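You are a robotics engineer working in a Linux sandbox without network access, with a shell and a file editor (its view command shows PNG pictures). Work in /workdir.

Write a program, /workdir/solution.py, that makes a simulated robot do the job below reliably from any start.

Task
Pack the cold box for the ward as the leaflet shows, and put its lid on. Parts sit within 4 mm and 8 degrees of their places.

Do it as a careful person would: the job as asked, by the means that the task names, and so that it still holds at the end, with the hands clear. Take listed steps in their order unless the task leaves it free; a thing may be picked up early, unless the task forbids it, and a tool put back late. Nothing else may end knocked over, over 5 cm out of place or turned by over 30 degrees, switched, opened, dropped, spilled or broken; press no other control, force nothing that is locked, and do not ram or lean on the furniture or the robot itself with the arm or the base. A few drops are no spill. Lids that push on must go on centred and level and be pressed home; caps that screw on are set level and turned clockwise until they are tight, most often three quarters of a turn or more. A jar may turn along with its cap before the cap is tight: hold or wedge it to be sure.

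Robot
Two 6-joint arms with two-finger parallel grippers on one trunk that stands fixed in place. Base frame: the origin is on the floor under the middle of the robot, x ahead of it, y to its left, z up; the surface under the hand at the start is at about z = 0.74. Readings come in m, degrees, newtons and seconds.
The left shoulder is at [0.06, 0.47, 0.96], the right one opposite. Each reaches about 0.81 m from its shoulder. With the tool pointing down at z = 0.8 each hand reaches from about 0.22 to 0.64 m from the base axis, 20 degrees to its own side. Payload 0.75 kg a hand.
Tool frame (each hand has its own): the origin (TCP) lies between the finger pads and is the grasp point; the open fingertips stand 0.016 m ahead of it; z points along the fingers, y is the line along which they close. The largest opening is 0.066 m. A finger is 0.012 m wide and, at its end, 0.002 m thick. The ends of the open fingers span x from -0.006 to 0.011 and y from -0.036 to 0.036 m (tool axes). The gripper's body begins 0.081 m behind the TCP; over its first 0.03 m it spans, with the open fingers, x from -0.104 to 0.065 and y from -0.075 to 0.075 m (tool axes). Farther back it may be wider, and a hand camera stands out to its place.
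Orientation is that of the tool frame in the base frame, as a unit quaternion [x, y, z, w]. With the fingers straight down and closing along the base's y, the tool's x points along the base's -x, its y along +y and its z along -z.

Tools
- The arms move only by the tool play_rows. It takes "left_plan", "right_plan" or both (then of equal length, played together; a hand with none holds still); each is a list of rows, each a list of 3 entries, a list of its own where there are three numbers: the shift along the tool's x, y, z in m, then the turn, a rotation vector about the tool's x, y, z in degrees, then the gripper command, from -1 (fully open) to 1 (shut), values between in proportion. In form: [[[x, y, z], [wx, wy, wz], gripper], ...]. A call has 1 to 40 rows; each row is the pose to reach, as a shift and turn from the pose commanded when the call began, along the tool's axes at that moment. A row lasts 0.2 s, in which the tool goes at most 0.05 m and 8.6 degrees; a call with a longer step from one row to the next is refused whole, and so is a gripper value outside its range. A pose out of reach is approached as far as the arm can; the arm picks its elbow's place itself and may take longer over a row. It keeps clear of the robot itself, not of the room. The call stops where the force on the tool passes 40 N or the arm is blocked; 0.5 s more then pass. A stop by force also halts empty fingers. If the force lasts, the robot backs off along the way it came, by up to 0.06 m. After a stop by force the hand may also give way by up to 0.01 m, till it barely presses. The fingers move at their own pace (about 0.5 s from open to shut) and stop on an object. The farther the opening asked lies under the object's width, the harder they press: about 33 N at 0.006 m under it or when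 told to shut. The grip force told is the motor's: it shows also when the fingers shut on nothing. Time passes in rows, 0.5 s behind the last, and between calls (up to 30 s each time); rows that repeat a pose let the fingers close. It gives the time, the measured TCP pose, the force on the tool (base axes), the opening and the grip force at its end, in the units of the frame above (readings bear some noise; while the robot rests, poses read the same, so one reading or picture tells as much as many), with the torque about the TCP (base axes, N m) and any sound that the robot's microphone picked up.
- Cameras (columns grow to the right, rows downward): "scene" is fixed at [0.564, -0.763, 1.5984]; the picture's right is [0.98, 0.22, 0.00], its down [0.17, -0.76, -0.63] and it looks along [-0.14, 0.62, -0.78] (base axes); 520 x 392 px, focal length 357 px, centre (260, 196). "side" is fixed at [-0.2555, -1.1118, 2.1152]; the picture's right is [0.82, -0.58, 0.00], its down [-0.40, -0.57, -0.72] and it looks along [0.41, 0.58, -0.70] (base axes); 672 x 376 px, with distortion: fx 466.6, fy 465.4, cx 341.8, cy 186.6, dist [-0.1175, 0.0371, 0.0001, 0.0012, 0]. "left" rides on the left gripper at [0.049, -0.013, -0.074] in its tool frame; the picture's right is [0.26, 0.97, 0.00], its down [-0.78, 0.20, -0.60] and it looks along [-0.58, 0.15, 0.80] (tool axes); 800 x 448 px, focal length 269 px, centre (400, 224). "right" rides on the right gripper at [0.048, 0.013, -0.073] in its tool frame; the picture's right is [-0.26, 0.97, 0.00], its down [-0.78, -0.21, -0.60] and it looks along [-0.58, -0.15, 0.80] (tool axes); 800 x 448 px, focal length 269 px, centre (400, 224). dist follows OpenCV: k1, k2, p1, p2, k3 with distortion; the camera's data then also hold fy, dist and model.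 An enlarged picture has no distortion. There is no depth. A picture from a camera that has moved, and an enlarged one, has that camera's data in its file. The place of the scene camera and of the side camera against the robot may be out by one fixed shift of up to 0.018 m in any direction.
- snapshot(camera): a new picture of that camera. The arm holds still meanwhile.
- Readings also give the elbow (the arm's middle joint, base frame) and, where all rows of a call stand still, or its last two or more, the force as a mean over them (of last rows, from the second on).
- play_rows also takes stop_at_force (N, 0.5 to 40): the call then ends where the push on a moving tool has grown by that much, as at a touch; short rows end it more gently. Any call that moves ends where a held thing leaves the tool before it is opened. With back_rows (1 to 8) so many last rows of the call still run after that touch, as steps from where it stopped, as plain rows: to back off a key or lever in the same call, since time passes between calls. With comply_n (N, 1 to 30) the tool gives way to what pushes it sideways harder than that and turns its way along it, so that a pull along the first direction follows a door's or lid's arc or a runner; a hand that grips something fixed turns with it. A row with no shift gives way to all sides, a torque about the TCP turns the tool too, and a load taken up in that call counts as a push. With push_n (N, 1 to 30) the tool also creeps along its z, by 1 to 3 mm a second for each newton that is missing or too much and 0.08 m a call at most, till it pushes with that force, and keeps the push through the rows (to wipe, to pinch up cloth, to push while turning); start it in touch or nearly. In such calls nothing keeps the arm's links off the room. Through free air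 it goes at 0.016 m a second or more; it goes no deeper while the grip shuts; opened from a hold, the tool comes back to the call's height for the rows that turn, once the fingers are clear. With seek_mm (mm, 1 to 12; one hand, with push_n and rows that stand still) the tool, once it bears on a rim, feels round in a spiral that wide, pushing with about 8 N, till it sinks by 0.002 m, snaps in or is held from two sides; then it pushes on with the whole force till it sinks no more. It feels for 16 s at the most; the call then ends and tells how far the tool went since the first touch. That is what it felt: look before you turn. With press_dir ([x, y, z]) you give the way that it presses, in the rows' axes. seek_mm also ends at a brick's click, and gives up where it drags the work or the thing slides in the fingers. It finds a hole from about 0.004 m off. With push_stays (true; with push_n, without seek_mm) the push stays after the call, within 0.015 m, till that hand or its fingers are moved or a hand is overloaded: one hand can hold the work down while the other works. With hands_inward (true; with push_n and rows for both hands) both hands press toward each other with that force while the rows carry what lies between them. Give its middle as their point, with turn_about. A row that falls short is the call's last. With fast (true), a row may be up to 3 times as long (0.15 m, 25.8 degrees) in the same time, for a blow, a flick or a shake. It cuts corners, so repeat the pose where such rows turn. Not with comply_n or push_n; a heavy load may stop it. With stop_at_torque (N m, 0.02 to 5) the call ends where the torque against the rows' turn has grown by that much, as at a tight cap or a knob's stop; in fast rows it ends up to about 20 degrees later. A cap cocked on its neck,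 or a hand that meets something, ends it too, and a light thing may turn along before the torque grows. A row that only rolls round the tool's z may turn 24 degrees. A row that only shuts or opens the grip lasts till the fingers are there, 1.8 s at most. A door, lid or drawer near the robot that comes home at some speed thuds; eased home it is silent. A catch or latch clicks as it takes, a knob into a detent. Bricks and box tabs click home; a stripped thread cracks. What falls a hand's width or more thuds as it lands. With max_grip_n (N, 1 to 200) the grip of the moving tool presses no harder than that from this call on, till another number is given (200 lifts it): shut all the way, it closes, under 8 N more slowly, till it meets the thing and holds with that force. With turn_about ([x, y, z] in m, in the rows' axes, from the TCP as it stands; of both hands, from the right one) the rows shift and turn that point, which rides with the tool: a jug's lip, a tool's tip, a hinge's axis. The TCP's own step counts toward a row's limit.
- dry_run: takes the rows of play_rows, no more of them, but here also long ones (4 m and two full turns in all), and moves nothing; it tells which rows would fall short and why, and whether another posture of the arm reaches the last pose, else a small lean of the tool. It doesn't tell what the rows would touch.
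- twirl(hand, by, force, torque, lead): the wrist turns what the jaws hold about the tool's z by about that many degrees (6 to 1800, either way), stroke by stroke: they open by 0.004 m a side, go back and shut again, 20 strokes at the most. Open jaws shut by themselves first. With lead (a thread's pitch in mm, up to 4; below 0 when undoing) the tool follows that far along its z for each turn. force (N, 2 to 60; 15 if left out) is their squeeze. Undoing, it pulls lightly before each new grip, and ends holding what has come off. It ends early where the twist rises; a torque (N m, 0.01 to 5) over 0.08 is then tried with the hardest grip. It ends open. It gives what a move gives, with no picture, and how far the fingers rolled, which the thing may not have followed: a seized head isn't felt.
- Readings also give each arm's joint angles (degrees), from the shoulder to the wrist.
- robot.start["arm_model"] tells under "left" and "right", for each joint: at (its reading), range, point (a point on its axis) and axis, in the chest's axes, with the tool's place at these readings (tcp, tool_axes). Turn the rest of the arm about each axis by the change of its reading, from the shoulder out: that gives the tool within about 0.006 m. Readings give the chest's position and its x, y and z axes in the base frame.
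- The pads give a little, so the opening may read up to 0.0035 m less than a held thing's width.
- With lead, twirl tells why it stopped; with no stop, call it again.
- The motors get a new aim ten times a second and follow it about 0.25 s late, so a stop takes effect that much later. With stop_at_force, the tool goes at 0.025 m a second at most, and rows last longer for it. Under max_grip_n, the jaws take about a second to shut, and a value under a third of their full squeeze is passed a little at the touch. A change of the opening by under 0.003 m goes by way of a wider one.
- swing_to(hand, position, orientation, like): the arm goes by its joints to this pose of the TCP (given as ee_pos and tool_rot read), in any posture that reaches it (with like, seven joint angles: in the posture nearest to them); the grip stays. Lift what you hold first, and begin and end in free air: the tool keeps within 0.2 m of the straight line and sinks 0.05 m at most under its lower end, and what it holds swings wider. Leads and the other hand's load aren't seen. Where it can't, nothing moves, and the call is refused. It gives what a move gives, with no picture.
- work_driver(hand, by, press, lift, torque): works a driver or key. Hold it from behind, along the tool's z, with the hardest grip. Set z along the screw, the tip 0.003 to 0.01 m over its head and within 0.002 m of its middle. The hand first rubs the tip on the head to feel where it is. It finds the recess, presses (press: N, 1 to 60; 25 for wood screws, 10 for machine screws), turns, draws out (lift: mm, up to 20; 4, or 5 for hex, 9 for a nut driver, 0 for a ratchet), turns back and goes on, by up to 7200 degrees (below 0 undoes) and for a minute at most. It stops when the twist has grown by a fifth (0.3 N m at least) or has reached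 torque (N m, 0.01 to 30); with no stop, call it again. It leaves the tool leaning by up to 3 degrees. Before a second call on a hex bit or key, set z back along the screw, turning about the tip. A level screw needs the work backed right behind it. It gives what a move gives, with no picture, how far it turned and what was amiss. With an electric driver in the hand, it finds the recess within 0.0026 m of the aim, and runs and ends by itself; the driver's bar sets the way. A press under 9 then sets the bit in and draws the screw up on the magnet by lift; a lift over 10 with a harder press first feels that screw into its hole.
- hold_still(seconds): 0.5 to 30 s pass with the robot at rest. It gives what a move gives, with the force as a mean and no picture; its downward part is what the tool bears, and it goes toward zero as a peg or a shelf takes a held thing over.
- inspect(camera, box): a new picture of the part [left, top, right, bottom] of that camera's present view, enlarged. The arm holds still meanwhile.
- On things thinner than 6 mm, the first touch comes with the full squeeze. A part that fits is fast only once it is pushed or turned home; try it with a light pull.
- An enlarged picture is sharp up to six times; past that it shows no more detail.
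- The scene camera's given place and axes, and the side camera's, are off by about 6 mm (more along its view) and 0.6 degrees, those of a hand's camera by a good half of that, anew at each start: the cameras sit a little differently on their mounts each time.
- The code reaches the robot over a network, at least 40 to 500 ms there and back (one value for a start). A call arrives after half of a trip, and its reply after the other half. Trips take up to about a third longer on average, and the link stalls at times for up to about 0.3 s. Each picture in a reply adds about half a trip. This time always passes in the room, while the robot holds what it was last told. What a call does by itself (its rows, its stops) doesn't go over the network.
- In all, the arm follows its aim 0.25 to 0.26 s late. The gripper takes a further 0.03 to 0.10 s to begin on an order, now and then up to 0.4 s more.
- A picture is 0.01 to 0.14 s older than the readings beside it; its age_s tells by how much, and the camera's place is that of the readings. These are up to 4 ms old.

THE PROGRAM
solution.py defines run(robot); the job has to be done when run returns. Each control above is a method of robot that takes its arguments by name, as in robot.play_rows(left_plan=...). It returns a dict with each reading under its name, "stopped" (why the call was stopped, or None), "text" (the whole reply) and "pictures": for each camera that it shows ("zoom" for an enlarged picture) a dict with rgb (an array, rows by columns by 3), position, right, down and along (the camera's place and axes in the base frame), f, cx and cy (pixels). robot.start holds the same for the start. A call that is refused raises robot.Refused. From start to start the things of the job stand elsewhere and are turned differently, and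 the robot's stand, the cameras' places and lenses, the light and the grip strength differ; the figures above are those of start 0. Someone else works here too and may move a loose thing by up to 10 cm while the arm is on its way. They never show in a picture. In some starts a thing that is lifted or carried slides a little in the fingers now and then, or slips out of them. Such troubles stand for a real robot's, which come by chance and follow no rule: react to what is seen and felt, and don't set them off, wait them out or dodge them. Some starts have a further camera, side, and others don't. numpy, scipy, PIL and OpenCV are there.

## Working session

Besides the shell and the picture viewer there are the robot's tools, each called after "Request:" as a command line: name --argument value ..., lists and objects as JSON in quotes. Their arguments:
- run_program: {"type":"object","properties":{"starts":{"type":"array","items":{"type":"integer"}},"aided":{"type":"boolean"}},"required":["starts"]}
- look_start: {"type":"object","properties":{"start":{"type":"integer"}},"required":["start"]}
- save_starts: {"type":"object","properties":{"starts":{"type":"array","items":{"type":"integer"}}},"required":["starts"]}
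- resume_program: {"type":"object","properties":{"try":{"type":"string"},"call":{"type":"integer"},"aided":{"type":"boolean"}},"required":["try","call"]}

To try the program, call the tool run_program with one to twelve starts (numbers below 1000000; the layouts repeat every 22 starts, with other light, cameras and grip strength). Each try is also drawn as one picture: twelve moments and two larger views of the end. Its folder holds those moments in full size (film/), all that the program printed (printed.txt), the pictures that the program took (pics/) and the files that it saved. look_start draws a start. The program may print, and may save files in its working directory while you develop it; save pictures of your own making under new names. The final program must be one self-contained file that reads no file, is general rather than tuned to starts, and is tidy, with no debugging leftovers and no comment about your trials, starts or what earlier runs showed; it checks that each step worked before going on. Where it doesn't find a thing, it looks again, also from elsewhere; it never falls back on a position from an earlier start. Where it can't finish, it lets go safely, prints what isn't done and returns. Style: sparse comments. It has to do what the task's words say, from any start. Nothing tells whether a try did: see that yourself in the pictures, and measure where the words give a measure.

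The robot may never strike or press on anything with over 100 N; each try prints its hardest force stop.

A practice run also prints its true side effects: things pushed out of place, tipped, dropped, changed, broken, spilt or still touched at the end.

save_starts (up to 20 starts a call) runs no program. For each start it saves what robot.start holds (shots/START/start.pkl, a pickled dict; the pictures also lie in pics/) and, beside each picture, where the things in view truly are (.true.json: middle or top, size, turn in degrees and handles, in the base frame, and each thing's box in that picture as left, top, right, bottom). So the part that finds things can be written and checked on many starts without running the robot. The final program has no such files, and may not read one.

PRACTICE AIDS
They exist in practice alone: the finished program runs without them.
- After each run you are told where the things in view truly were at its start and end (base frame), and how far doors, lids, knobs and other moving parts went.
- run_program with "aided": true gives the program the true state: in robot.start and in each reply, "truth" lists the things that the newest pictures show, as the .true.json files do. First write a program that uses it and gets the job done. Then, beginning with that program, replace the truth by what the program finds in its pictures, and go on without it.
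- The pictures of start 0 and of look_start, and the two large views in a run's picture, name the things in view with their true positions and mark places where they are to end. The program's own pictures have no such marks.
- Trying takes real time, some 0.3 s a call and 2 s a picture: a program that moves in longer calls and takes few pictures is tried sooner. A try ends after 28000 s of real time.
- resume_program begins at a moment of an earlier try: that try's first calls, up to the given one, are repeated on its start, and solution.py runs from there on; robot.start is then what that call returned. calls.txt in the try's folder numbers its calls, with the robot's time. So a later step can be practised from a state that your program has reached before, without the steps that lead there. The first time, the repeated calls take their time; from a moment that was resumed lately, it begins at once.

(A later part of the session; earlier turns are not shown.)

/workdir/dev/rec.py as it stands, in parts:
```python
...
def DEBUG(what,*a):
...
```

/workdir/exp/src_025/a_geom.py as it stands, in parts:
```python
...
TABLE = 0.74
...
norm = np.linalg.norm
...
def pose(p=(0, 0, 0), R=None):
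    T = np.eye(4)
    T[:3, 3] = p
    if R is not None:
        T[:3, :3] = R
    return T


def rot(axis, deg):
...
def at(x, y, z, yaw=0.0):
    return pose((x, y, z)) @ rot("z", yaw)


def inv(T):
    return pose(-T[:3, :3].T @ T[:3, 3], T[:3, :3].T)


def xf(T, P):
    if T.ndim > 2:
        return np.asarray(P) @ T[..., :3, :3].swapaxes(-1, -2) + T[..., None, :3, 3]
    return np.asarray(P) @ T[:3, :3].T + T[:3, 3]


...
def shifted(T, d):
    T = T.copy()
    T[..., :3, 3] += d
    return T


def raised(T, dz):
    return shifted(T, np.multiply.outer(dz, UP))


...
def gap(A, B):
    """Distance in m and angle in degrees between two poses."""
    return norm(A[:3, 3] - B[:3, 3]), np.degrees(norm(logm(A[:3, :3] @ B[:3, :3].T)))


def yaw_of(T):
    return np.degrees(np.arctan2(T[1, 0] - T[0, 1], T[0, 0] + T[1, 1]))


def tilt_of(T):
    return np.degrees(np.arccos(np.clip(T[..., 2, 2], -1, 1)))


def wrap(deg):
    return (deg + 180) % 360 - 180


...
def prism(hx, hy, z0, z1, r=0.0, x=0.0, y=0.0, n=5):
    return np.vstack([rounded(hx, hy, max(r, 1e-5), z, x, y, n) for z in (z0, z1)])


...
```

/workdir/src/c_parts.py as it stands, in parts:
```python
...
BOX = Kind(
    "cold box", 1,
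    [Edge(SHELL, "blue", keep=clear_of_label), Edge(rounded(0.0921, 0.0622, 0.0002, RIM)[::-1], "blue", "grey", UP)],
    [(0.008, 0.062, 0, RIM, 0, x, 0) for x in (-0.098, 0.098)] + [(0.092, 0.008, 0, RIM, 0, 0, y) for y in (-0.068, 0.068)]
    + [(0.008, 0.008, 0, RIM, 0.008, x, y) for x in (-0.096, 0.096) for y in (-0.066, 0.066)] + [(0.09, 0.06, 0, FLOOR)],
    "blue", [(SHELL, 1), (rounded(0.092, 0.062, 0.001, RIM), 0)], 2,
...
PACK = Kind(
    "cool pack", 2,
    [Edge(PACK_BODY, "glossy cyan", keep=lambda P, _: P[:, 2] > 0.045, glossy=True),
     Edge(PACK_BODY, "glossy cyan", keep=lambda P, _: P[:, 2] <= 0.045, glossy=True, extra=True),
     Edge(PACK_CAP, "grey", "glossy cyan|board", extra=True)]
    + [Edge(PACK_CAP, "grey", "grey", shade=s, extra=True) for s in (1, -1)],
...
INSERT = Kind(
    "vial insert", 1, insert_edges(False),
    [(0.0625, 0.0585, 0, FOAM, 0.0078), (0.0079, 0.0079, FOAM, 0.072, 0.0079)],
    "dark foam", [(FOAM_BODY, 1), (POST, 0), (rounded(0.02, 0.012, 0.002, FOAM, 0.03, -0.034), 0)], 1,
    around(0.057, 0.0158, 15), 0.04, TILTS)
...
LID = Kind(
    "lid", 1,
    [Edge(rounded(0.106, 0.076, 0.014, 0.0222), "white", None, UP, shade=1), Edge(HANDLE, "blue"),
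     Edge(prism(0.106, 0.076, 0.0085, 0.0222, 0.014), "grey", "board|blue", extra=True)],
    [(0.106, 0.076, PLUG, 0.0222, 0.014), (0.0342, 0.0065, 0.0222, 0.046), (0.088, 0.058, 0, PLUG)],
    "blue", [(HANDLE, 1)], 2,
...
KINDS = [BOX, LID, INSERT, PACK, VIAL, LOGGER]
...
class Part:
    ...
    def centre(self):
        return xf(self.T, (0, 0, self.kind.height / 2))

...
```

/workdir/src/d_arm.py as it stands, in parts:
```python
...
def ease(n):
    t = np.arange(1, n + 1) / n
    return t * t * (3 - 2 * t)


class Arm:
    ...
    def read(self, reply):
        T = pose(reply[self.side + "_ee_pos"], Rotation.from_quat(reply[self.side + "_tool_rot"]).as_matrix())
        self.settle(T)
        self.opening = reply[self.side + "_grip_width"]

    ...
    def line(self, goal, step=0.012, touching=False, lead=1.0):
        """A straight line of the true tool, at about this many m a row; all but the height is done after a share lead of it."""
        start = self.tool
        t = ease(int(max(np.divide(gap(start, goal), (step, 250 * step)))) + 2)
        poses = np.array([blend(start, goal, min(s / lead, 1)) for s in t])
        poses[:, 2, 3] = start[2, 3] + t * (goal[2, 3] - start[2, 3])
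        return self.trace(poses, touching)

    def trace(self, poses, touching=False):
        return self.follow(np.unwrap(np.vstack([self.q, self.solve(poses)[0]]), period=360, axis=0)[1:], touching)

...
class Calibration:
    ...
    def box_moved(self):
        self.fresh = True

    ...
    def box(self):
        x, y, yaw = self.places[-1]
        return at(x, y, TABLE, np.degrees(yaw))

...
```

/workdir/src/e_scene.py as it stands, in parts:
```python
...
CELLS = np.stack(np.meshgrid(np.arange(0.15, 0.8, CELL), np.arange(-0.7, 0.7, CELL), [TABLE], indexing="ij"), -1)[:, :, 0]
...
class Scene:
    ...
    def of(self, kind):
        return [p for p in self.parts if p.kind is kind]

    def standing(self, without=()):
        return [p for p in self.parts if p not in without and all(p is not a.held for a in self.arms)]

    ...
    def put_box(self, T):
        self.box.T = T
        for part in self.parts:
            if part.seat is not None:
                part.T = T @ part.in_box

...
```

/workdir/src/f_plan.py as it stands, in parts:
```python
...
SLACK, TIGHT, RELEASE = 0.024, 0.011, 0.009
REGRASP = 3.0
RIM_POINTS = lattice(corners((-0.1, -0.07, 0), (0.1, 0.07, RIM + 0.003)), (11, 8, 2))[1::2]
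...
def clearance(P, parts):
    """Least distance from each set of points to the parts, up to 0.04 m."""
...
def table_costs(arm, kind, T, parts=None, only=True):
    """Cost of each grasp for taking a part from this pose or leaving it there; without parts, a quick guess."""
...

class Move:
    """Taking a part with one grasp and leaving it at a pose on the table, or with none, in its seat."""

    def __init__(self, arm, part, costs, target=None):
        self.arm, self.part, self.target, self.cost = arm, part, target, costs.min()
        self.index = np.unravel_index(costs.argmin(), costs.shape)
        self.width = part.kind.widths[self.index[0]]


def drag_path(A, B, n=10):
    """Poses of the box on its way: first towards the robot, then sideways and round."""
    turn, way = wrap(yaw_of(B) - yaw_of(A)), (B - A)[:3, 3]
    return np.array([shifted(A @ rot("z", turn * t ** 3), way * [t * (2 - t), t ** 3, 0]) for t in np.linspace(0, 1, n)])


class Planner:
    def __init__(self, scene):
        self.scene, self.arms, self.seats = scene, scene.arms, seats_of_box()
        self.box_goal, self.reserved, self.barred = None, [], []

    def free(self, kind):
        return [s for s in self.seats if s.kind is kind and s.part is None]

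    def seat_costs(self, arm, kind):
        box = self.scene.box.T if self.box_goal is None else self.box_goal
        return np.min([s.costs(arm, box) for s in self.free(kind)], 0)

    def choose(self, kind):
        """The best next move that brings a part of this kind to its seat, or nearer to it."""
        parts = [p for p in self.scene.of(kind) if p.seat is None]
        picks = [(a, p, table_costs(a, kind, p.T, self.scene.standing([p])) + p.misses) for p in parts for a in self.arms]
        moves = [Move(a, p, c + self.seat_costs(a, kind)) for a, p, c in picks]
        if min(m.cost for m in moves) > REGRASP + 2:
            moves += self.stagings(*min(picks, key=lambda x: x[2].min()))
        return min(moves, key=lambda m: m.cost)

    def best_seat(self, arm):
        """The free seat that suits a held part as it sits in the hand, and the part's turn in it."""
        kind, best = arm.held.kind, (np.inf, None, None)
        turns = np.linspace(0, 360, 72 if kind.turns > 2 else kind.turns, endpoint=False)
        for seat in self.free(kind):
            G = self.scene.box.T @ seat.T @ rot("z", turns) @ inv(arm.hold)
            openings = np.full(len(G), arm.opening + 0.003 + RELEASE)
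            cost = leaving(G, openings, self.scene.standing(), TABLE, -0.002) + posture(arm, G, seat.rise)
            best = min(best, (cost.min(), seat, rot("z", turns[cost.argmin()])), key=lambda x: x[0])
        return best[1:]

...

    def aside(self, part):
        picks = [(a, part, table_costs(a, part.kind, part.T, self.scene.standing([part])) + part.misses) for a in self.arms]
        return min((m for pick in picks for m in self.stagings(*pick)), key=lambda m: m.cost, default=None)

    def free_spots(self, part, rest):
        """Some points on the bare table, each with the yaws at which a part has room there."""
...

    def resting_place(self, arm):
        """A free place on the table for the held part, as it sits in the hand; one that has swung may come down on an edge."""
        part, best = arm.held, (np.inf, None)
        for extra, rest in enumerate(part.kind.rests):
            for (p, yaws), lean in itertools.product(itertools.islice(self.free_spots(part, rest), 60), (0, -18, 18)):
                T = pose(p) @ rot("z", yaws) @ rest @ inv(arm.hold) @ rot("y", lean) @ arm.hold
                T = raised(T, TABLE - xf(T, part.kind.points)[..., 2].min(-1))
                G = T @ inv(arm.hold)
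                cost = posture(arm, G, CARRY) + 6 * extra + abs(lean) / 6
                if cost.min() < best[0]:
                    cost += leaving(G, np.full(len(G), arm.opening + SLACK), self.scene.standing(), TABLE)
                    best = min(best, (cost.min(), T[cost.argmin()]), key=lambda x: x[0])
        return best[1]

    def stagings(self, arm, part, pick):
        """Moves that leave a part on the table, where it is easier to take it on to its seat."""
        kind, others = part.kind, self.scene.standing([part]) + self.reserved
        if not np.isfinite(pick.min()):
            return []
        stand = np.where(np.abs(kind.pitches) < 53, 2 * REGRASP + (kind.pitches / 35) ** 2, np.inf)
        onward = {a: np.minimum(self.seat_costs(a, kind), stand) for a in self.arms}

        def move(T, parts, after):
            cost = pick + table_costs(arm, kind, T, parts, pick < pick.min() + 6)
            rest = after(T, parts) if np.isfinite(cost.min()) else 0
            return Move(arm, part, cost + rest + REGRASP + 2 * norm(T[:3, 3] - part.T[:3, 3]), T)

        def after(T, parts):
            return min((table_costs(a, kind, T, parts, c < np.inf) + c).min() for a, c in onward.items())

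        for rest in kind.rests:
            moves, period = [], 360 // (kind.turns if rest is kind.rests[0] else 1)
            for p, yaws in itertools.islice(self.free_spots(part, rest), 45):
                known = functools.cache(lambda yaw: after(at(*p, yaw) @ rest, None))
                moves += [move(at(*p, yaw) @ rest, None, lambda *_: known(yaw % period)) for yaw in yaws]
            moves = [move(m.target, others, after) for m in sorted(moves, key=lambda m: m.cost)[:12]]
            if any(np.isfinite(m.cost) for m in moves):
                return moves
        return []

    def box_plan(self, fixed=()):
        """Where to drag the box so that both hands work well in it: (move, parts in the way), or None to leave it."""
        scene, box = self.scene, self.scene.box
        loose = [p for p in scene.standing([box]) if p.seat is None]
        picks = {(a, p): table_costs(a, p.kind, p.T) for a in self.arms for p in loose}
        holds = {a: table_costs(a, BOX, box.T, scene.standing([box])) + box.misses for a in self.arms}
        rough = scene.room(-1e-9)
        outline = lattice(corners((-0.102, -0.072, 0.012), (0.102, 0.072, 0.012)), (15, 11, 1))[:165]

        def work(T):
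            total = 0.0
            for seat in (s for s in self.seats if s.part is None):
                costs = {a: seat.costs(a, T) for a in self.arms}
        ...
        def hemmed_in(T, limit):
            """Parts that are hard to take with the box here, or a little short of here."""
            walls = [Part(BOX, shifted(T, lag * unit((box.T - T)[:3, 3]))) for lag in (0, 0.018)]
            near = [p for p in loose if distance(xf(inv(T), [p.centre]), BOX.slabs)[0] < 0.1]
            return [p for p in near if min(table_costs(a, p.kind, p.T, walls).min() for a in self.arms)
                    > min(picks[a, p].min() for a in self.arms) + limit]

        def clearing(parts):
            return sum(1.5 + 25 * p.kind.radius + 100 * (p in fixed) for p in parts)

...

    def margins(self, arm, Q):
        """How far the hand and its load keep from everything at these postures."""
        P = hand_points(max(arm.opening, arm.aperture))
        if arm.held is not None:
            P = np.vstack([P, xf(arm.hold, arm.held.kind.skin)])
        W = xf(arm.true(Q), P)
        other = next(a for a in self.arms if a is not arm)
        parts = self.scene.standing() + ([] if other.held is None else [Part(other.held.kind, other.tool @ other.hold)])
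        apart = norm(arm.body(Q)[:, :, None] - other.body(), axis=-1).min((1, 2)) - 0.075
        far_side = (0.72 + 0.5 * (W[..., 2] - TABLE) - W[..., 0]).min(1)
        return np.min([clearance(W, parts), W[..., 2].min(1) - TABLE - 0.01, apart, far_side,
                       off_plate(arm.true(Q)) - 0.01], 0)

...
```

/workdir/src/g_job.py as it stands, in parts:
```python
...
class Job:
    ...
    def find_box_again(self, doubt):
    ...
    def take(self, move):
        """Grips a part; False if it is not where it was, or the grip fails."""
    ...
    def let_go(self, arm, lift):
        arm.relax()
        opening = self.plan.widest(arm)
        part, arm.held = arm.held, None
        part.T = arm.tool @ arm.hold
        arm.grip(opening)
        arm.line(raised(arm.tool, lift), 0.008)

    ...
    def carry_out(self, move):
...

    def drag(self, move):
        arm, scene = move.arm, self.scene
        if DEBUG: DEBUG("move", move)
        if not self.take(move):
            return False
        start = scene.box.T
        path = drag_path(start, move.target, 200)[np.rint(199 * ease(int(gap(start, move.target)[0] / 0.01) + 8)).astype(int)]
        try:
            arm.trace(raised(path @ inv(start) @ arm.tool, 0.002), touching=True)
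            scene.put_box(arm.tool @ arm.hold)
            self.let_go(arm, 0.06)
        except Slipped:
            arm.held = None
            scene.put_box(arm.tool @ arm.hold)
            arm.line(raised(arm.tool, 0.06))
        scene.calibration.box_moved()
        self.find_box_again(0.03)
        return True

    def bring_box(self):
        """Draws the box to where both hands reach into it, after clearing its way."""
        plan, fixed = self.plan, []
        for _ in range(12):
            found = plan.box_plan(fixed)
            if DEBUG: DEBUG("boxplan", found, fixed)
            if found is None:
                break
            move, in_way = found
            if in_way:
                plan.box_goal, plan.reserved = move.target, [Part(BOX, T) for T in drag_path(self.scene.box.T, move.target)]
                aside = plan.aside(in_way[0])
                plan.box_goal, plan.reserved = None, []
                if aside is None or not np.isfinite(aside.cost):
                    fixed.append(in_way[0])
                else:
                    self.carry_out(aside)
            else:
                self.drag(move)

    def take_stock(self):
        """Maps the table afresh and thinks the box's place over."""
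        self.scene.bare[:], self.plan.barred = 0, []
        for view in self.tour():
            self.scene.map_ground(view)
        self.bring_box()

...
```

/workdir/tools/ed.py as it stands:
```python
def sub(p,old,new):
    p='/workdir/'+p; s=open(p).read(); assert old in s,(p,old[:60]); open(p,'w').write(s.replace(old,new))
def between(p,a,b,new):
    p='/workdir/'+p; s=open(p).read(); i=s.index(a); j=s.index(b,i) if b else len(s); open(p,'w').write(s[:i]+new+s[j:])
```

```bash
cd /workdir && cat tools/dbg.py; cat > tools/state.py <<'EOF'
exec(open('/workdir/tools/dbg.py').read())
def load(run,k=-1):
    st=pickle.load(open(f'/workdir/runs/{run}/states.pkl','rb'))[k]
    class R: start=pickle.load(open('/workdir/shots/0/start.pkl','rb'))
    arms=[Arm(R,h) for h in('left','right')]; S=Scene(arms); P=Planner(S)
    for a,e in zip(arms,st['errors']): a.errors=e; a.q=a.home
    S.bare=st['bare']; K={k.name:k for k in KINDS}
    for name,T,misses,seat,in_box in st['parts']:
        p=Part(K[name],T); p.misses=misses; p.in_box=in_box
        if seat is not None: p.seat=P.seats[seat]; p.seat.part=p
        S.parts.append(p)
    S.box=S.of(BOX)[0]
    return S,P
def draw(S,extra=(),name='view/a.png',scale=900):
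    img=np.full((int(.7*scale),int(1.4*scale),3),200,np.uint8)
    def px(P): return np.c_[(0.7-P[:,1])*scale,(0.85-P[:,0])*scale].astype(np.int32)
    for c,b in zip(CELLS.reshape(-1,3),S.bare.ravel()):
        u=px(c[None])[0]; img[u[1]-5:u[1]+5,u[0]-5:u[0]+5]=(255,255,255) if b>0 else (200,160,120) if b<0 else (200,200,200)
    col={'cold box':(200,0,0),'lid':(90,90,90),'vial insert':(0,0,0),'cool pack':(220,200,0),'vial':(0,120,255),'logger':(0,200,230)}
    for p in list(S.parts)+list(extra):
        for s in p.kind.slabs:
            cv2.polylines(img,[cv2.convexHull(px(xf(p.T,prism(*s,n=3))))],True,col[p.kind.name] if p in S.parts else (0,0,255),1)
    if name: cv2.imwrite(name,img)
    return img
EOF
cat > /tmp/t.py <<'EOF'
exec(open('/workdir/tools/state.py').read())
S,P=load('031_start312',3); a=draw(S,name=None)
lid=S.of(LID)[0]
print([ (a_.side,table_costs(a_,LID,lid.T,S.standing([lid])).min(),table_costs(a_,LID,lid.T).min()) for a_ in S.arms])
S,P=load('031_start314',-1); b=draw(S,name=None)
p=[p for p in S.of(PACK) if p.seat is None][0]
print(p.centre,tilt_of(p.T))
for w in ([],[S.box],S.of(LID),S.of(LID)+[S.box]):
    print([q.kind.name for q in w],[table_costs(a_,PACK,p.T,S.standing([p]+w)).min() for a_ in S.arms])
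cv2.imwrite('view/a.png',np.vstack([a,b]))
EOF
python3 /tmp/t.py
```

```text
import sys,glob,pickle,json,os
sys.path.insert(0,'/workdir/tools')
exec(''.join(open(f).read() for f in sorted(glob.glob('/workdir/src/*.py'))))
np.set_printoptions(precision=4,suppress=True,linewidth=170)
def draw(view,items,scale=1,others=(),crop=None):
    im=cv2.resize(view.rgb[...,::-1].astype('u1'),None,fx=scale,fy=scale,interpolation=cv2.INTER_CUBIC)
    for shape,T in items:
        P,t,n,w=measure(view,shape,T,3,others); uv=view.project(xf(T,P)); r=np.abs((n*(t-uv)).sum(1))
        for q,ww,rr in zip((uv+.5)*scale-.5,w,r):
            cv2.circle(im,(int(q[0]*16),int(q[1]*16)),14,(0,255,0) if ww>0 and rr<1.3 else (0,0,255),-1,cv2.LINE_AA,4)
    if crop: im=im[crop[1]*scale:crop[3]*scale,crop[0]*scale:crop[2]*scale]
    return im
def tile(ims,cols,out='/workdir/view/a.png',scale=1):
    ims=[cv2.resize(i,None,fx=scale,fy=scale,interpolation=cv2.INTER_AREA) if scale!=1 else i for i in ims]
    h=max(i.shape[0] for i in ims);w=max(i.shape[1] for i in ims); S=np.zeros(((len(ims)+cols-1)//cols*h,cols*w,3),np.uint8)
    for k,i in enumerate(ims): S[k//cols*h:k//cols*h+i.shape[0],k%cols*w:k%cols*w+i.shape[1]]=i
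    cv2.imwrite(out,S)
def logpics(run): return [e for e in pickle.load(open(glob.glob(f'/workdir/runs/{run}*/log.pkl')[0],'rb')) if e['kind']=='pic']
def vrect(view,T,ra,rb,res,grid=.005,ax=(0,1)):
    from rect import rect
    p={'rgb':view.rgb.astype('u1'),'f':view.f,'cx':view.c[0]+.5,'cy':view.c[1]+.5,'position':view.eye,'right':view.T[:3,0],'down':view.T[:3,1],'along':view.T[:3,2]}
    return rect(p,T[:3,3],T[:3,ax[0]],T[:3,ax[1]],ra,rb,res,grid)
def tcp(s,h): return pose(s[h+'_ee_pos'],Rotation.from_quat(s[h+'_tool_rot']).as_matrix())
def shapefit(make,x0,data,sig,rounds=(5,3,3,3),info=None):
    """alternate pose fits and shape updates; data: list of [view,T]"""
    x=np.array(x0,float); info=spread(.02,.02,5,5) if info is None else info
    for reach in rounds:
        sh=make(x); Js=[];rs=[]
        for i,(v,T) in enumerate(data):
            F=fit([v],sh,T,info,reaches=(reach,)); T=F.T; data[i][1]=T
            solids=moved(T,sh.solids,-.0006); rows=[]
            pert=[make(x+1e-5*np.eye(len(x))[k]) for k in range(len(x))]
            for ie,e in enumerate(sh.edges):
                P,uv,n=e.samples(v,T,3); ok=v.sees(xf(T,P),solids)
                if not ok.any(): continue
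                P,uv,n=P[ok],uv[ok],n[ok]; r,sc=find_steps(v,e,uv,n,reach)
                W=xf(T,P); G=np.hstack([n*v.f,-(n*(uv-v.c)).sum(1,keepdims=True)])@v.T[:3,:3].T/v.depth(W)[:,None]
                J=np.hstack([G,np.cross(W-xf(T,sh.centre),G)])
                if e.normal is None: order=cv2.convexHull(v.project(xf(T,e.points)).astype('f4'),returnPoints=False).ravel()
                else: order=np.arange(len(e.points))
                A=e.points[order];Bb=e.points[np.roll(order,-1)];d=Bb-A
                t=np.clip(((P[:,None]-A)*d).sum(2)/np.maximum((d*d).sum(1),1e-14),0,1); k=norm(A+t[...,None]*d-P[:,None],axis=2).argmin(1); t=t[np.arange(len(P)),k][:,None]
                S=[]
                for p in pert:
                    dp=(p.edges[ie].points-e.points)/1e-5; dP=dp[order[k]]*(1-t)+dp[np.roll(order,-1)[k]]*t
                    S.append((G*(dP@T[:3,:3].T)).sum(1))
                w=(sc>.2)/(1+(r/(.3*reach))**2)
                rows.append(np.hstack([J,np.array(S).T,r[:,None]])*w[:,None])
            M=np.vstack(rows); Jp=M[:,:6]; M=M[:,6:]
            M=M-Jp@np.linalg.solve(Jp.T@Jp+info,Jp.T@M); Js.append(M)
        M=np.vstack(Js); H=M[:,:-1].T@M[:,:-1]+np.diag(1/np.array(sig)**2)
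        x=x+np.linalg.solve(H,M[:,:-1].T@M[:,-1]+(np.array(x0)-x)/np.array(sig)**2)
        print(np.round(x*1e3,2),'rms %.2f'%np.sqrt((M[:,-1]**2).mean()))
    print('sd',np.round(np.sqrt(np.diag(np.linalg.inv(H)))*1e3,2))
    return x
DEBUG=False
NAMES={'cold box':BOX,'cool pack':PACK,'insulin vial':VIAL,'temperature logger':LOGGER,'vial insert':INSERT,'cold box lid':LID}
def load(run):
    """log entries with rgb put back"""
    d=glob.glob(f'/workdir/runs/{run}')[0]; L=pickle.load(open(d+'/log.pkl','rb'))
    files=sorted(f for f in glob.glob(d+'/pics/*.png') if not os.path.basename(f).startswith('000_')); k=0
    for e in L:
        for c,p in e['reply']['pictures'].items():
            if e['call']=='start': f=d+f'/pics/000_{c}.png'
            else: f=files[k]; k+=1; assert f.endswith(c+'.png'),(f,c)
            p['file']=f
    return L
def withrgb(p): return dict(p,rgb=cv2.imread(p['file'])[...,::-1].copy())
class Replay:
    def __init__(s,L):
        s.L=L; s.start=dict(L[0]['reply'],pictures={c:withrgb(p) for c,p in L[0]['reply']['pictures'].items()})
    def snapshot(s,camera): return {'pictures':{camera:withrgb(s.next['reply']['pictures'][camera])}}
def truths(L):
    seen={}
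    for e in L:
        for t in e['reply'].get('truth',[]): seen[(t['name'],tuple(np.round(t['centre'],2)))]=t
    return list(seen.values())
def surveyed(s):
    L=load(f'011_start{s}'); r=Replay(L); arms={h:Arm(r,h) for h in('left','right')}; views=[]
    for h in arms:
        r.next=L[0]; views.append(arms[h].picture())
    for e in L:
        if e['call']=='snapshot': r.next=e; views.append(arms[e['args']['camera']].picture())
    for a in arms.values(): a.find_fingers([v for v in views if v.arm is a])
    for v in views: v.arm.place(v)
    S=Scene(list(arms.values())); S.find_box(views)
    return L,views,S
def crop(v,c,half,im=None,size=200):
    uv=v.project(c); r=half*v.f/v.depth(c); k=size/2/r
    M=np.array([[k,0,size/2-k*uv[0]],[0,k,size/2-k*uv[1]]])
    return cv2.warpAffine(v.rgb[...,::-1].astype('u1') if im is None else im,M,(size,size),flags=cv2.INTER_CUBIC)
[('left', np.float64(inf), np.float64(inf)), ('right', np.float64(0.1129245021124177), np.float64(0.1129245021124177))]
[ 0.439  -0.08    0.7519] 88.30807261696526
[] [np.float64(inf), np.float64(inf)]
['cold box'] [np.float64(inf), np.float64(inf)]
['lid'] [np.float64(inf), np.float64(0.2792647709299085)]
['lid', 'cold box'] [np.float64(inf), np.float64(0.2792647709299085)]
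```

View /workdir/view/a.png

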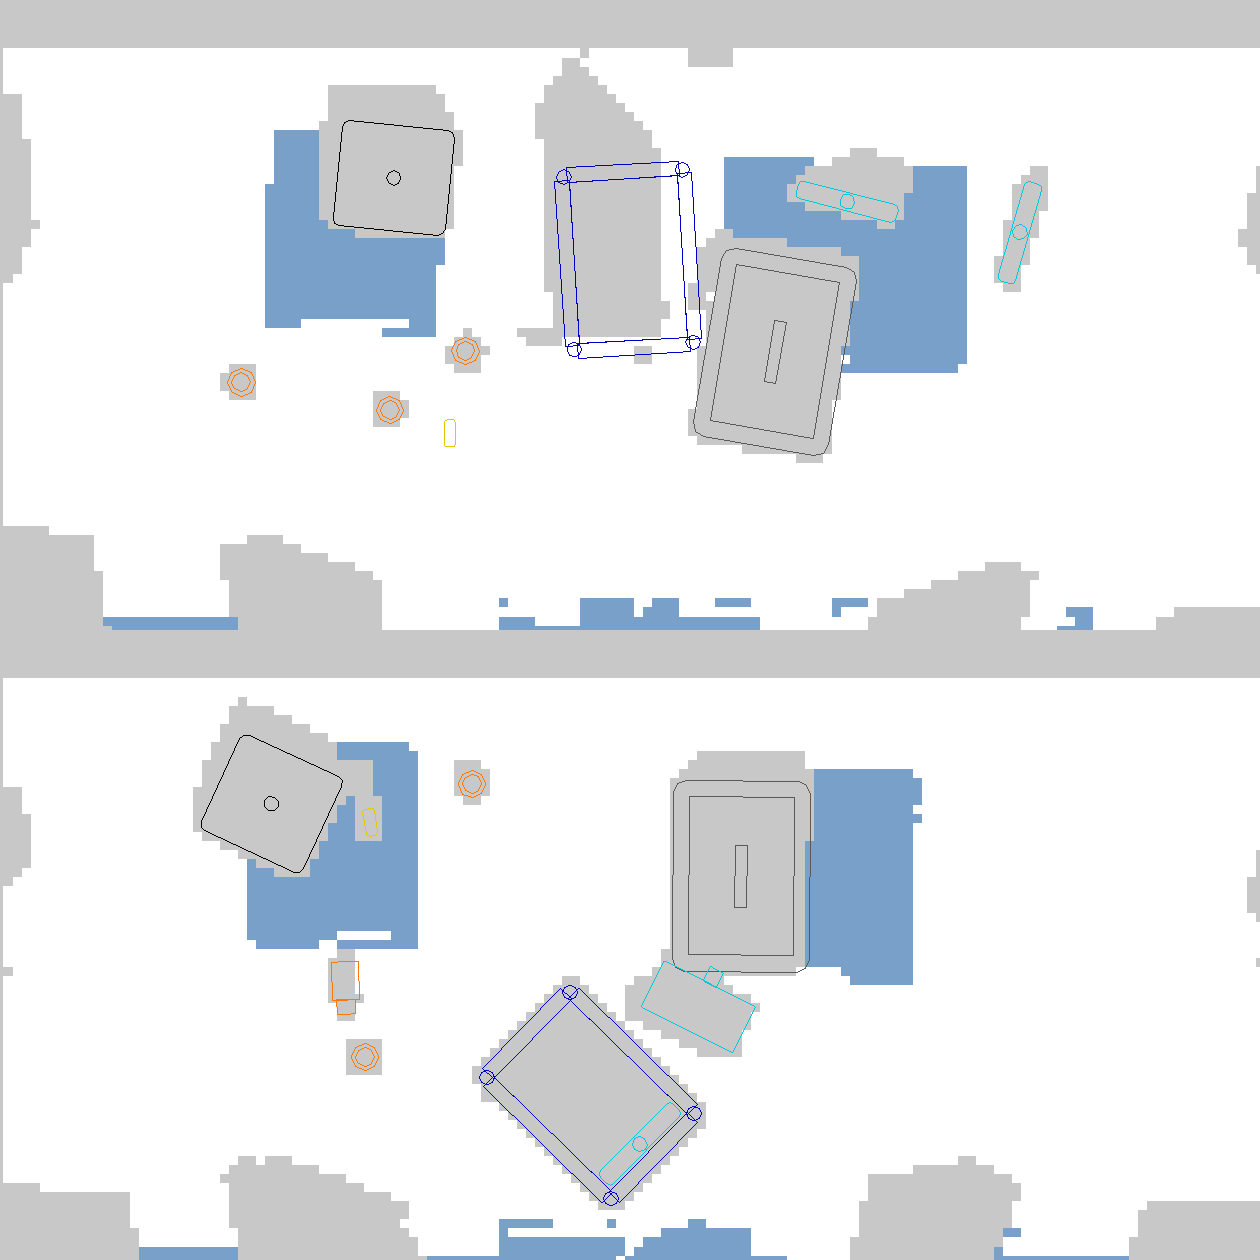

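```bash
cd /workdir && ls runs/*/debug.txt | wc -l; for f in $(grep -l SLIPPED runs/*/debug.txt); do echo "== $f $(tail -2 $(dirname $f)/printed.txt | head -1 | cut -c1-50)"; awk '/MOVE/{m=$0; seq=""} /align|enter|home|down|grasp/{seq=seq" "$2} /STOPPED/{s=$0} /SLIPPED/{print substr(m,1,90); print "     ",seq,"|",substr(s,1,50)}' $f; done 2>/dev/null | head -120
```

```text
126
== runs/013_start17/debug.txt 
175 MOVE cool pack left at [ 0.315 -0.084  0.779] a12 p22 c1.9  t=353
       grasp | 211    STOPPED stopped in row 5 (left hand): the h
333 MOVE cool pack right at [ 0.258 -0.102  0.751] a1 p60 c13.5 > [ 0.28 -0.12] tilt 0 yaw
       grasp | 343    STOPPED stopped in row 12 (right hand): the
== runs/013_start5/debug.txt 
273 MOVE cool pack right at [ 0.402 -0.162  0.779] a0 p22 c2.3  t=580
       grasp | 309    STOPPED stopped in row 4 (right hand): the 
== runs/019_start82/debug.txt The cold box is packed and closed.
 34 MOVE cool pack right at [ 0.549 -0.33   0.782] a0 p-7 c1.5  t=84
       grasp |  40    STOPPED stopped in row 7 (right hand): the 
== runs/020_start105/debug.txt Stopped: a logger was not found. Not in place: log
190 MOVE logger left at [0.415 0.21  0.746] a3 p-52 c11.8 > [0.34 0.28] tilt 0 yaw 90 t=32
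       grasp | 200    STOPPED stopped in row 4 (left hand): the f
== runs/020_start113/debug.txt The cold box is packed and closed.
 76 MOVE cool pack right at [ 0.412 -0.078  0.777] a0 p30 c3.3  t=173
       grasp align align align enter align align align align enter home home home | 113    STOPPED stopped in row 2 (right hand): the 
119 MOVE cool pack left at [0.31  0.129 0.791] a12 p-7 c4.1  t=240
       grasp | 125    STOPPED stopped in row 9 (left hand): the h
== runs/020_start115/debug.txt The cold box is packed and closed.
 62 MOVE cool pack right at [ 0.539 -0.373  0.779] a12 p-7 c1.3  t=157
       grasp |  68    STOPPED stopped in row 7 (right hand): the 
== runs/020_start122/debug.txt The cold box is packed and closed.
 81 MOVE cool pack left at [ 0.313 -0.037  0.782] a12 p30 c3.7  t=175
       grasp |  88    STOPPED stopped in row 7 (left hand): the h
== runs/021_start105/debug.txt The cold box is packed and closed.
 33 MOVE cool pack right at [ 0.555 -0.408  0.779] a0 p-7 c1.2  t=83
       grasp |  41    STOPPED stopped in row 9 (right hand): the 
== runs/021_start132/debug.txt Stopped: a vial was not found. Not in place: vial,
127 MOVE vial left at [0.429 0.157 0.774] a22 p0 c1.1  t=236
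       grasp | 135    STOPPED stopped in row 9 (left hand): the h
== runs/021_start134/debug.txt The cold box is packed and closed.
 62 MOVE cool pack right at [ 0.592 -0.352  0.781] a0 p15 c1.3  t=158
       grasp | 
== runs/021_start140/debug.txt The cold box is packed and closed.
 21 MOVE cool pack right at [ 0.371 -0.138  0.78 ] a2 p0 c4.4 > [ 0.31 -0.2 ] tilt 0 yaw 2
       grasp | 
== runs/022_start138/debug.txt The cold box is packed and closed.
159 MOVE vial left at [0.454 0.318 0.756] a23 p60 c13.4 > [0.34 0.24] tilt 0 yaw -149 t=24
       grasp | 168    STOPPED stopped in row 9 (left hand): the h
== runs/022_start143/debug.txt The cold box is packed and closed.
 64 MOVE cool pack right at [ 0.57  -0.342  0.782] a12 p15 c1.7  t=149
       grasp |  70    STOPPED stopped in row 7 (right hand): the 
== runs/024_start243/debug.txt The cold box is packed and closed.
 59 MOVE cool pack right at [ 0.339 -0.284  0.778] a0 p15 c2.5  t=136
       grasp | 
== runs/024_start244/debug.txt The cold box is packed and closed.
 63 MOVE cool pack right at [ 0.488 -0.433  0.777] a12 p-7 c1.3  t=146
       grasp | 
== runs/024_start247/debug.txt The cold box is packed and closed.
200 MOVE vial left at [0.414 0.386 0.755] a12 p-97 c14.2 > [0.37 0.19] tilt 90 yaw 29 t=35
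       grasp | 207    STOPPED stopped in row 7 (left hand): the h
== runs/031_start305/debug.txt The cold box is packed and closed.
 21 MOVE cool pack right at [ 0.393 -0.102  0.78 ] a2 p0 c4.5 > [ 0.34 -0.2 ] tilt 0 yaw 2
       grasp | 
== runs/031_start310/debug.txt The cold box is packed and closed.
 67 MOVE cool pack right at [ 0.488 -0.432  0.778] a12 p-7 c1.3  t=192
       grasp | 
== runs/031_start314/debug.txt Stopped: the cool pack cannot be brought to its pl
 33 MOVE cool pack right at [ 0.41  -0.055  0.778] a12 p-7 c1.4  t=94
       grasp |  42    STOPPED stopped in row 9 (right hand): the 
== runs/031_start331/debug.txt The cold box is packed and closed.
 32 MOVE cool pack right at [ 0.529 -0.555  0.78 ] a12 p15 c1.2  t=86
       grasp |  40    STOPPED stopped in row 9 (right hand): the 
 44 MOVE cool pack right at [ 0.336 -0.285  0.777] a12 p-7 c1.3  t=113
       grasp |  50    STOPPED stopped in row 7 (right hand): the 
```

```bash
cd /workdir && cat > /tmp/t.py <<'EOF'
exec(open('/workdir/tools/state.py').read())
import time
S,P=load('031_start312',3)
lid=S.of(LID)[0]
t=time.time(); move,way=P.box_plan(); print(time.time()-t,move.target[:2,3])
P.box_goal, P.reserved = move.target, [Part(BOX, T) for T in drag_path(S.box.T, move.target)]
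t=time.time(); sp=list(P.free_spots(lid,LID.rests[0])); print(time.time()-t,sp)
print(P.aside(lid))
EOF
python3 /tmp/t.py
```

```text
4.959937572479248 [0.33 0.  ]
0.04843878746032715 []
None
```

```bash
cd /workdir && cp -r src exp/src_031 && cat tools/ed.py && python3 - <<'EOF'
import glob,re,collections
d=collections.defaultdict(list)
for f in glob.glob('/workdir/runs/*/states.pkl'):
    r=f.split('/')[-2]; s=int(r.split('start')[1]); d[s%22].append(r)
for k in range(22): print(k,sorted(d[k]))
EOF
```

```text
def sub(p,old,new):
    p='/workdir/'+p; s=open(p).read(); assert old in s,(p,old[:60]); open(p,'w').write(s.replace(old,new))
def between(p,a,b,new):
    p='/workdir/'+p; s=open(p).read(); i=s.index(a); j=s.index(b,i) if b else len(s); open(p,'w').write(s[:i]+new+s[j:])
0 []
1 ['031_start309', '031_start331', '031_start353']
2 ['031_start310']
3 ['031_start311']
4 ['031_start312']
5 ['031_start313']
6 ['031_start314']
7 ['031_start315']
8 []
9 []
10 []
11 []
12 ['030_start298']
13 []
14 []
15 []
16 []
17 []
18 []
19 ['030_start305', '031_start305', '031_start327', '031_start349']
20 []
21 []
```

```bash
cd /workdir && for f in $(grep -l SLIPPED runs/02*/debug.txt runs/03*/debug.txt); do echo "== $f"; grep -E "MOVE|SLIPPED" $f | grep -B1 -A3 SLIPPED | cut -c1-110; done | head -120
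```

```text
== runs/020_start105/debug.txt
190 MOVE logger left at [0.415 0.21  0.746] a3 p-52 c11.8 > [0.34 0.28] tilt 0 yaw 90 t=321
201 SLIPPED
== runs/020_start113/debug.txt
 76 MOVE cool pack right at [ 0.412 -0.078  0.777] a0 p30 c3.3  t=173
113 SLIPPED
119 MOVE cool pack left at [0.31  0.129 0.791] a12 p-7 c4.1  t=240
125 SLIPPED
129 MOVE cool pack left at [0.306 0.125 0.783] a12 p-7 c2.8  t=259
156 MOVE vial insert left at [0.644 0.498 0.777] a10 p7 c0.9  t=303
192 MOVE vial left at [0.422 0.305 0.768] a23 p0 c0.9  t=356
== runs/020_start115/debug.txt
 62 MOVE cool pack right at [ 0.539 -0.373  0.779] a12 p-7 c1.3  t=157
 68 SLIPPED
 70 MOVE cool pack right at [ 0.537 -0.374  0.778] a12 p-7 c1.3  t=175
110 MOVE cool pack right at [ 0.634 -0.293  0.786] a0 p22 c1.7  t=224
142 MOVE vial insert left at [0.635 0.455 0.78 ] a0 p7 c0.2  t=265
== runs/020_start122/debug.txt
 81 MOVE cool pack left at [ 0.313 -0.037  0.782] a12 p30 c3.7  t=175
 88 SLIPPED
 90 MOVE cool pack left at [ 0.311 -0.038  0.776] a0 p30 c3.6  t=196
122 MOVE vial insert left at [0.557 0.474 0.782] a2 p7 c0.8  t=245
150 MOVE vial left at [0.37  0.215 0.768] a22 p0 c0.8  t=298
== runs/021_start105/debug.txt
 33 MOVE cool pack right at [ 0.555 -0.408  0.779] a0 p-7 c1.2  t=83
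 41 SLIPPED
 45 MOVE cool pack right at [ 0.555 -0.42   0.786] a0 p-7 c1.3  t=105
 72 MOVE cool pack right at [ 0.508 -0.272  0.783] a0 p22 c2.5  t=143
101 MOVE vial insert left at [0.51  0.426 0.782] a8 p0 c0.0  t=185
== runs/021_start132/debug.txt
127 MOVE vial left at [0.429 0.157 0.774] a22 p0 c1.1  t=236
135 SLIPPED
146 MOVE vial left at [0.625 0.355 0.772] a23 p0 c1.6  t=275
195 MOVE vial left at [0.539 0.116 0.803] a22 p15 c2.0  t=349
197 MOVE vial left at [0.557 0.112 0.775] a21 p15 c2.9  t=353
== runs/021_start134/debug.txt
 62 MOVE cool pack right at [ 0.592 -0.352  0.781] a0 p15 c1.3  t=158
 70 SLIPPED
 74 MOVE cool pack right at [ 0.585 -0.359  0.783] a12 p15 c1.3  t=181
105 MOVE cool pack right at [ 0.494 -0.43   0.777] a12 p-7 c1.3  t=226
137 MOVE vial insert left at [0.587 0.328 0.782] a1 p0 c0.0  t=276
== runs/021_start140/debug.txt
 21 MOVE cool pack right at [ 0.371 -0.138  0.78 ] a2 p0 c4.4 > [ 0.31 -0.2 ] tilt 0 yaw 29 t=42
 28 SLIPPED
 32 MOVE cool pack right at [ 0.37  -0.142  0.777] a2 p0 c4.3 > [ 0.34 -0.2 ] tilt 0 yaw 29 t=85
 47 MOVE cold box left at [0.491 0.005 0.79 ] a15 p7 c0.2 > [0.3 0. ] tilt 0 yaw 87 t=122
 61 MOVE cool pack right at [ 0.342 -0.199  0.779] a0 p-7 c1.2  t=154
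== runs/022_start138/debug.txt
159 MOVE vial left at [0.454 0.318 0.756] a23 p60 c13.4 > [0.34 0.24] tilt 0 yaw -149 t=248
168 SLIPPED
172 MOVE vial left at [0.447 0.373 0.772] a23 p0 c0.8  t=272
196 MOVE vial left at [0.68  0.179 0.77 ] a23 p37 c8.6 > [0.52 0.12] tilt 0 yaw -90 t=304
211 MOVE vial left at [0.523 0.117 0.771] a3 p7 c1.4  t=329
== runs/022_start143/debug.txt
 64 MOVE cool pack right at [ 0.57  -0.342  0.782] a12 p15 c1.7  t=149
 70 SLIPPED
 74 MOVE cool pack right at [ 0.566 -0.344  0.781] a0 p15 c1.7  t=170
105 MOVE vial insert left at [0.646 0.033 0.775] a22 p45 c14.6 > [0.4 0.4] tilt 0 yaw 119 t=229
121 MOVE vial insert left at [0.403 0.4   0.775] a17 p0 c0.1  t=270
== runs/024_start243/debug.txt
 59 MOVE cool pack right at [ 0.339 -0.284  0.778] a0 p15 c2.5  t=136
 65 SLIPPED
 69 MOVE cool pack right at [ 0.336 -0.287  0.777] a0 p15 c2.5  t=157
 98 MOVE vial insert left at [0.564 0.215 0.784] a5 p7 c0.1  t=209
128 MOVE vial left at [0.615 0.418 0.77 ] a0 p0 c0.7  t=264
== runs/024_start244/debug.txt
 63 MOVE cool pack right at [ 0.488 -0.433  0.777] a12 p-7 c1.3  t=146
 70 SLIPPED
 74 MOVE cool pack right at [ 0.477 -0.44   0.777] a12 p-7 c1.3  t=168
102 MOVE cool pack right at [ 0.583 -0.356  0.784] a0 p15 c1.5  t=204
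141 MOVE vial insert left at [0.587 0.33  0.781] a1 p0 c0.0  t=250
== runs/024_start247/debug.txt
200 MOVE vial left at [0.414 0.386 0.755] a12 p-97 c14.2 > [0.37 0.19] tilt 90 yaw 29 t=353
207 SLIPPED
211 MOVE vial left at [0.431 0.383 0.771] a23 p0 c1.6  t=373
244 MOVE logger left at [0.344 0.28  0.77 ] a3 p0 c0.4  t=421
265 MOVE lid right at [ 0.579 -0.115  0.769] a0 p22 c1.2  t=451
== runs/031_start305/debug.txt
 21 MOVE cool pack right at [ 0.393 -0.102  0.78 ] a2 p0 c4.5 > [ 0.34 -0.2 ] tilt 0 yaw 29 t=40
 27 SLIPPED
 31 MOVE vial left at [0.44  0.072 0.771] a23 p0 c4.2 > [0.4  0.16] tilt 0 yaw -59 t=85
 47 MOVE cool pack right at [ 0.391 -0.101  0.777] a15 p0 c4.5 > [ 0.34 -0.2 ] tilt 0 yaw -149 t=141
 62 MOVE cold box right at [ 0.58  -0.005  0.79 ] a14 p22 c1.5 > [0.3 0. ] tilt 0 yaw -90 t=189
== runs/031_start310/debug.txt
 67 MOVE cool pack right at [ 0.488 -0.432  0.778] a12 p-7 c1.3  t=192
 73 SLIPPED
 77 MOVE cool pack right at [ 0.489 -0.432  0.774] a12 p-7 c1.3  t=210
105 MOVE cool pack right at [ 0.584 -0.355  0.784] a0 p15 c1.5  t=246
134 MOVE vial insert left at [0.589 0.33  0.781] a1 p0 c0.0  t=285
== runs/031_start314/debug.txt
 33 MOVE cool pack right at [ 0.41  -0.055  0.778] a12 p-7 c1.4  t=94
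 42 SLIPPED
 46 MOVE cool pack right at [ 0.607 -0.262  0.782] a12 p-7 c2.0  t=126
== runs/031_start331/debug.txt
 32 MOVE cool pack right at [ 0.529 -0.555  0.78 ] a12 p15 c1.2  t=86
 40 SLIPPED
 44 MOVE cool pack right at [ 0.336 -0.285  0.777] a12 p-7 c1.3  t=113
 50 SLIPPED
 54 MOVE cool pack right at [ 0.336 -0.283  0.775] a12 p-7 c1.3  t=134
 80 MOVE cool pack right at [ 0.602 -0.481  0.745] a1 p82 c19.5 > [ 0.3  -0.44] tilt 90 yaw 0 t=177
 95 MOVE cool pack right at [ 0.343 -0.44   0.749] a0 p52 c10.9 > [ 0.31 -0.24] tilt 0 yaw 150 t=207
```

```bash
cd /workdir && cat > /tmp/e.py <<'EOF'
exec(open('/workdir/tools/ed.py').read())
F='src/f_plan.py'
between(F,'class Move:','class Planner:','''class Move:
    """Taking a part with one grasp and leaving it at a pose on the table, or with none, in its seat."""

    def __init__(self, arm, part, costs, target=None, sidestep=False):
        self.arm, self.part, self.target, self.sidestep, self.cost = arm, part, target, sidestep, costs.min()
        self.index = np.unravel_index(costs.argmin(), costs.shape)
        self.width = part.kind.widths[self.index[0]]


def drag_path(A, B, sidestep, n=10):
    """Poses of the box on its way: first towards the robot or first sideways, and round at the end."""
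    turn, way, t = wrap(yaw_of(B) - yaw_of(A)), (B - A)[:3, 3], np.linspace(0, 1, n)
    shares = [t * t, 1 - (1 - t) ** 3, 0 * t] if sidestep else [t * (2 - t), t ** 3, 0 * t]
    return shifted(A @ rot("z", turn * t ** 3), way * np.transpose(shares))


def clearing(parts):
    """Cost of moving parts out of the way."""
    return sum(1.5 + 25 * p.kind.radius for p in parts)


''')
between(F,'    def choose(self, kind):','    def best_seat','''    def loose(self, *without):
        return [p for p in self.scene.standing([self.scene.box, *without]) if p.seat is None]

    def picks(self, part, without=()):
        others = self.scene.standing([part, *without])
        return [(a, part, table_costs(a, part.kind, part.T, others) + part.misses) for a in self.arms]

    def choose(self, kind):
        """The best next move that brings a part of this kind to its seat, or nearer to it, or frees it."""
        picks = sorted((pick for p in self.loose() if p.kind is kind for pick in self.picks(p)), key=lambda x: x[2].min())
        if picks[0][2].min() > BLOCKED:
            for part in dict.fromkeys(p for _, p, _ in picks):
                if (move := self.freeing(part, picks[0][2].min())) is not None:
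                    return move
        moves = [Move(a, p, c + self.seat_costs(a, kind)) for a, p, c in picks]
        if min(m.cost for m in moves) > REGRASP + 2 and any(np.isfinite(self.seat_costs(a, kind)).any() for a in self.arms):
            moves += self.stagings(*picks[0])
        return min(moves, key=lambda m: m.cost)

    def freeing(self, part, limit=np.inf):
        """A move that takes away a neighbour which keeps the hands from a part, if that is worth it."""
        near = sorted(self.loose(part), key=lambda p: norm(p.centre - part.centre) - p.kind.radius)[:3]
        groups = [g for n in (1, 2, 3) for g in itertools.combinations(near, n)]
        costs = {g: min(c.min() for _, _, c in self.picks(part, g)) + clearing(g) + REGRASP for g in groups}
        for other in dict.fromkeys(p for g in sorted(groups, key=costs.get) if costs[g] < limit for p in g):
            if (move := self.aside(other, [Part(INSERT, at(*part.centre[:2], TABLE))])) is not None:
                return move

''')
between(F,'    def aside(self, part):','    def resting_place','''    def aside(self, part, reserved, box_goal=None):
        """A move that takes a part away from the reserved ground."""
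        self.reserved, self.box_goal = self.reserved + reserved, box_goal
        moves = [m for pick in self.picks(part) for m in self.stagings(*pick) if np.isfinite(m.cost)]
        self.reserved, self.box_goal = self.reserved[:-len(reserved)], None
        return min(moves, key=lambda m: m.cost, default=None)

    def free_spots(self, part, rest, tight):
        """Some points on the bare table, each with the yaws at which a part has room there; the lid may lap over a board."""
        room, others = self.scene.room(0), self.scene.standing([part]) + self.reserved + self.barred
        P, yaws, margin = CELLS[10:42:3, 26:115:4].reshape(-1, 3), np.arange(0, 360, 30), 0.018 if tight else 0.035
        for p in P[np.argsort(np.sin(np.arange(len(P)) * 12.9))]:
            W = xf(pose(p) @ rot("z", yaws) @ rest, part.kind.skin)
            ok = W[..., 0].min(1) > 0.22 if tight and part.kind is LID else room(W).min(1) > 0.63 * margin
            ok &= np.abs(W[..., 1]).max(1) < 0.5
            if ok.any() and (clear := clearance(W[ok], others) > margin).any():
                yield p, yaws[ok][clear]

''')
sub(F,'''        for extra, rest in enumerate(part.kind.rests):
            for (p, yaws), lean in itertools.product(itertools.islice(self.free_spots(part, rest), 60), (0, -18, 18)):
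''','''        for (extra, rest), tight in itertools.product(enumerate(part.kind.rests), (False, True)):
            spots = [] if tight and best[1] is not None else itertools.islice(self.free_spots(part, rest, tight), 60)
            for (p, yaws), lean in itertools.product(spots, (0, -18, 18)):
''')
sub(F,'''        for rest in kind.rests:
            moves, period''','''        for tight, rest in itertools.product((False, True), kind.rests):
            moves, period''')
sub(F,'self.free_spots(part, rest), 45)','self.free_spots(part, rest, tight), 45)')
sub(F,'REGRASP = 3.0','REGRASP, BLOCKED = 3.0, 7.0')
sub(F,'''        loose = [p for p in scene.standing([box]) if p.seat is None]
''','''        loose = self.loose()
''')
between(F,'        def clearing(parts):\n            return sum(1.5 + 25 * p.kind.radius + 100','    def margins','''        def toll(parts):
            return clearing(parts) + 100 * sum(p in fixed for p in parts)

        best, least = None, work(box.T) + 20 * len(hemmed_in(box.T, 9)) - 1.5
        for x, y, turn in itertools.product(np.arange(0.3, 0.43, 0.03), np.arange(-0.16, 0.17, 0.04), range(-60, 61, 15)):
            goal, ways = at(x, y, TABLE, yaw_of(box.T) + turn), []
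            for sidestep in (False, True):
                swept = xf(drag_path(box.T, goal, sidestep), outline)
                room = rough(swept).min(1)
                if room[-1] >= 0.025 and room.min() >= min(0.015, room[0]) and all(in_way for in_way, _ in ways):
                    gaps = [(p, clearance(swept, [p])) for p in loose]
                    ways.append(([p for p, c in gaps if c[1:].min() < min(0.018, c[0] - 0.002) or c[-1] < 0.025], sidestep))
            if not ways:
                continue
            in_way, sidestep = min(ways, key=lambda w: toll(w[0]))
            moves = [Move(a, box, c + 0.5 * table_costs(a, BOX, goal, only=np.isfinite(c)), goal, sidestep)
                     for a, c in holds.items()]
            move = min(moves, key=lambda m: m.cost)
            cost = (turn / 45) ** 2 + toll(in_way) + 0.3 * move.cost + sidestep
            if cost < least and (cost := cost + work(goal)) < least:
                hemmed = [p for p in hemmed_in(goal, 5) if p not in in_way]
                if cost + toll(hemmed) < least:
                    best, least = (move, in_way + hemmed), cost + toll(hemmed)
        return best

''')
G='src/g_job.py'
between(G,'    def drag(self, move):','    def take_stock','''    def drag(self, move):
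        arm, scene = move.arm, self.scene
        if DEBUG: DEBUG("move", move)
        if not self.take(move):
            return
        start = scene.box.T
        rows = np.rint(199 * ease(int(gap(start, move.target)[0] / 0.01) + 8)).astype(int)
        path = drag_path(start, move.target, move.sidestep, 200)[rows]
        try:
            arm.trace(raised(path @ inv(start) @ arm.tool, 0.002), touching=True)
            scene.put_box(arm.tool @ arm.hold)
            self.let_go(arm, 0.06)
        except Slipped:
            arm.held = None
            scene.put_box(arm.tool @ arm.hold)
            arm.line(raised(arm.tool, 0.06))
        scene.calibration.box_moved()
        self.find_box_again(0.03)

    def bring_box(self):
        """Draws the box to where both hands reach into it, after clearing its way."""
        fixed = []
        for _ in range(12):
            found = self.plan.box_plan(fixed)
            if DEBUG: DEBUG("boxplan", found, fixed)
            if found is None or set(found[1]) & set(fixed):
                break
            move, in_way = found
            way = [Part(BOX, T) for T in drag_path(self.scene.box.T, move.target, move.sidestep)]
            if not in_way:
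                self.drag(move)
            elif (aside := self.plan.aside(in_way[0], way, move.target)) is not None:
                self.carry_out(aside)
            else:
                fixed.append(in_way[0])

''')
EOF
python3 /tmp/e.py && ./mk.sh && sed -n 1,60p src/a_geom.py | grep -n "def shifted" -A6; cat > /tmp/t.py <<'EOF'
exec(open('/workdir/tools/state.py').read())
import time
def say(m): 
    if m is None: return None
    k=m.part.kind
    return '%s%s p%d c%.1f%s'%(k.name.split()[-1],m.arm.side[0].upper(),k.pitches[m.index[1]],m.cost,'' if m.target is None else '>(%.2f,%.2f%s yaw %d) %s'%(*m.target[:2,3],' lying' if tilt_of(m.target)>45 else '',yaw_of(m.target),m.sidestep))
S,P=load('031_start312',3)
lid=S.of(LID)[0]
t=time.time(); move,way=P.box_plan(); print(time.time()-t,say(move),way)
t=time.time(); print(say(P.aside(lid,[Part(BOX, T) for T in drag_path(S.box.T, move.target,False)],move.target)),time.time()-t)
S,P=load('031_start314',-1)
t=time.time(); m=P.choose(PACK); print(say(m),time.time()-t); m.part.T=m.target
t=time.time(); m=P.choose(PACK); print(say(m),time.time()-t)
EOF
python3 /tmp/t.py
```

```text
57:def shifted(T, d):
58-    T = T.copy()
59-    T[..., :3, 3] += d
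60-    return T
5.090980052947998 boxR p15 c1.0>(0.33,0.04 yaw -161) True []
lidR p0 c3.7>(0.46,-0.20 yaw 0) False 2.5294578075408936
lidR p15 c5.1>(0.55,-0.24 yaw -149) False 1.219597339630127
packR p60 c14.9>(0.34,-0.20 yaw 150) False 1.9750823974609375
```

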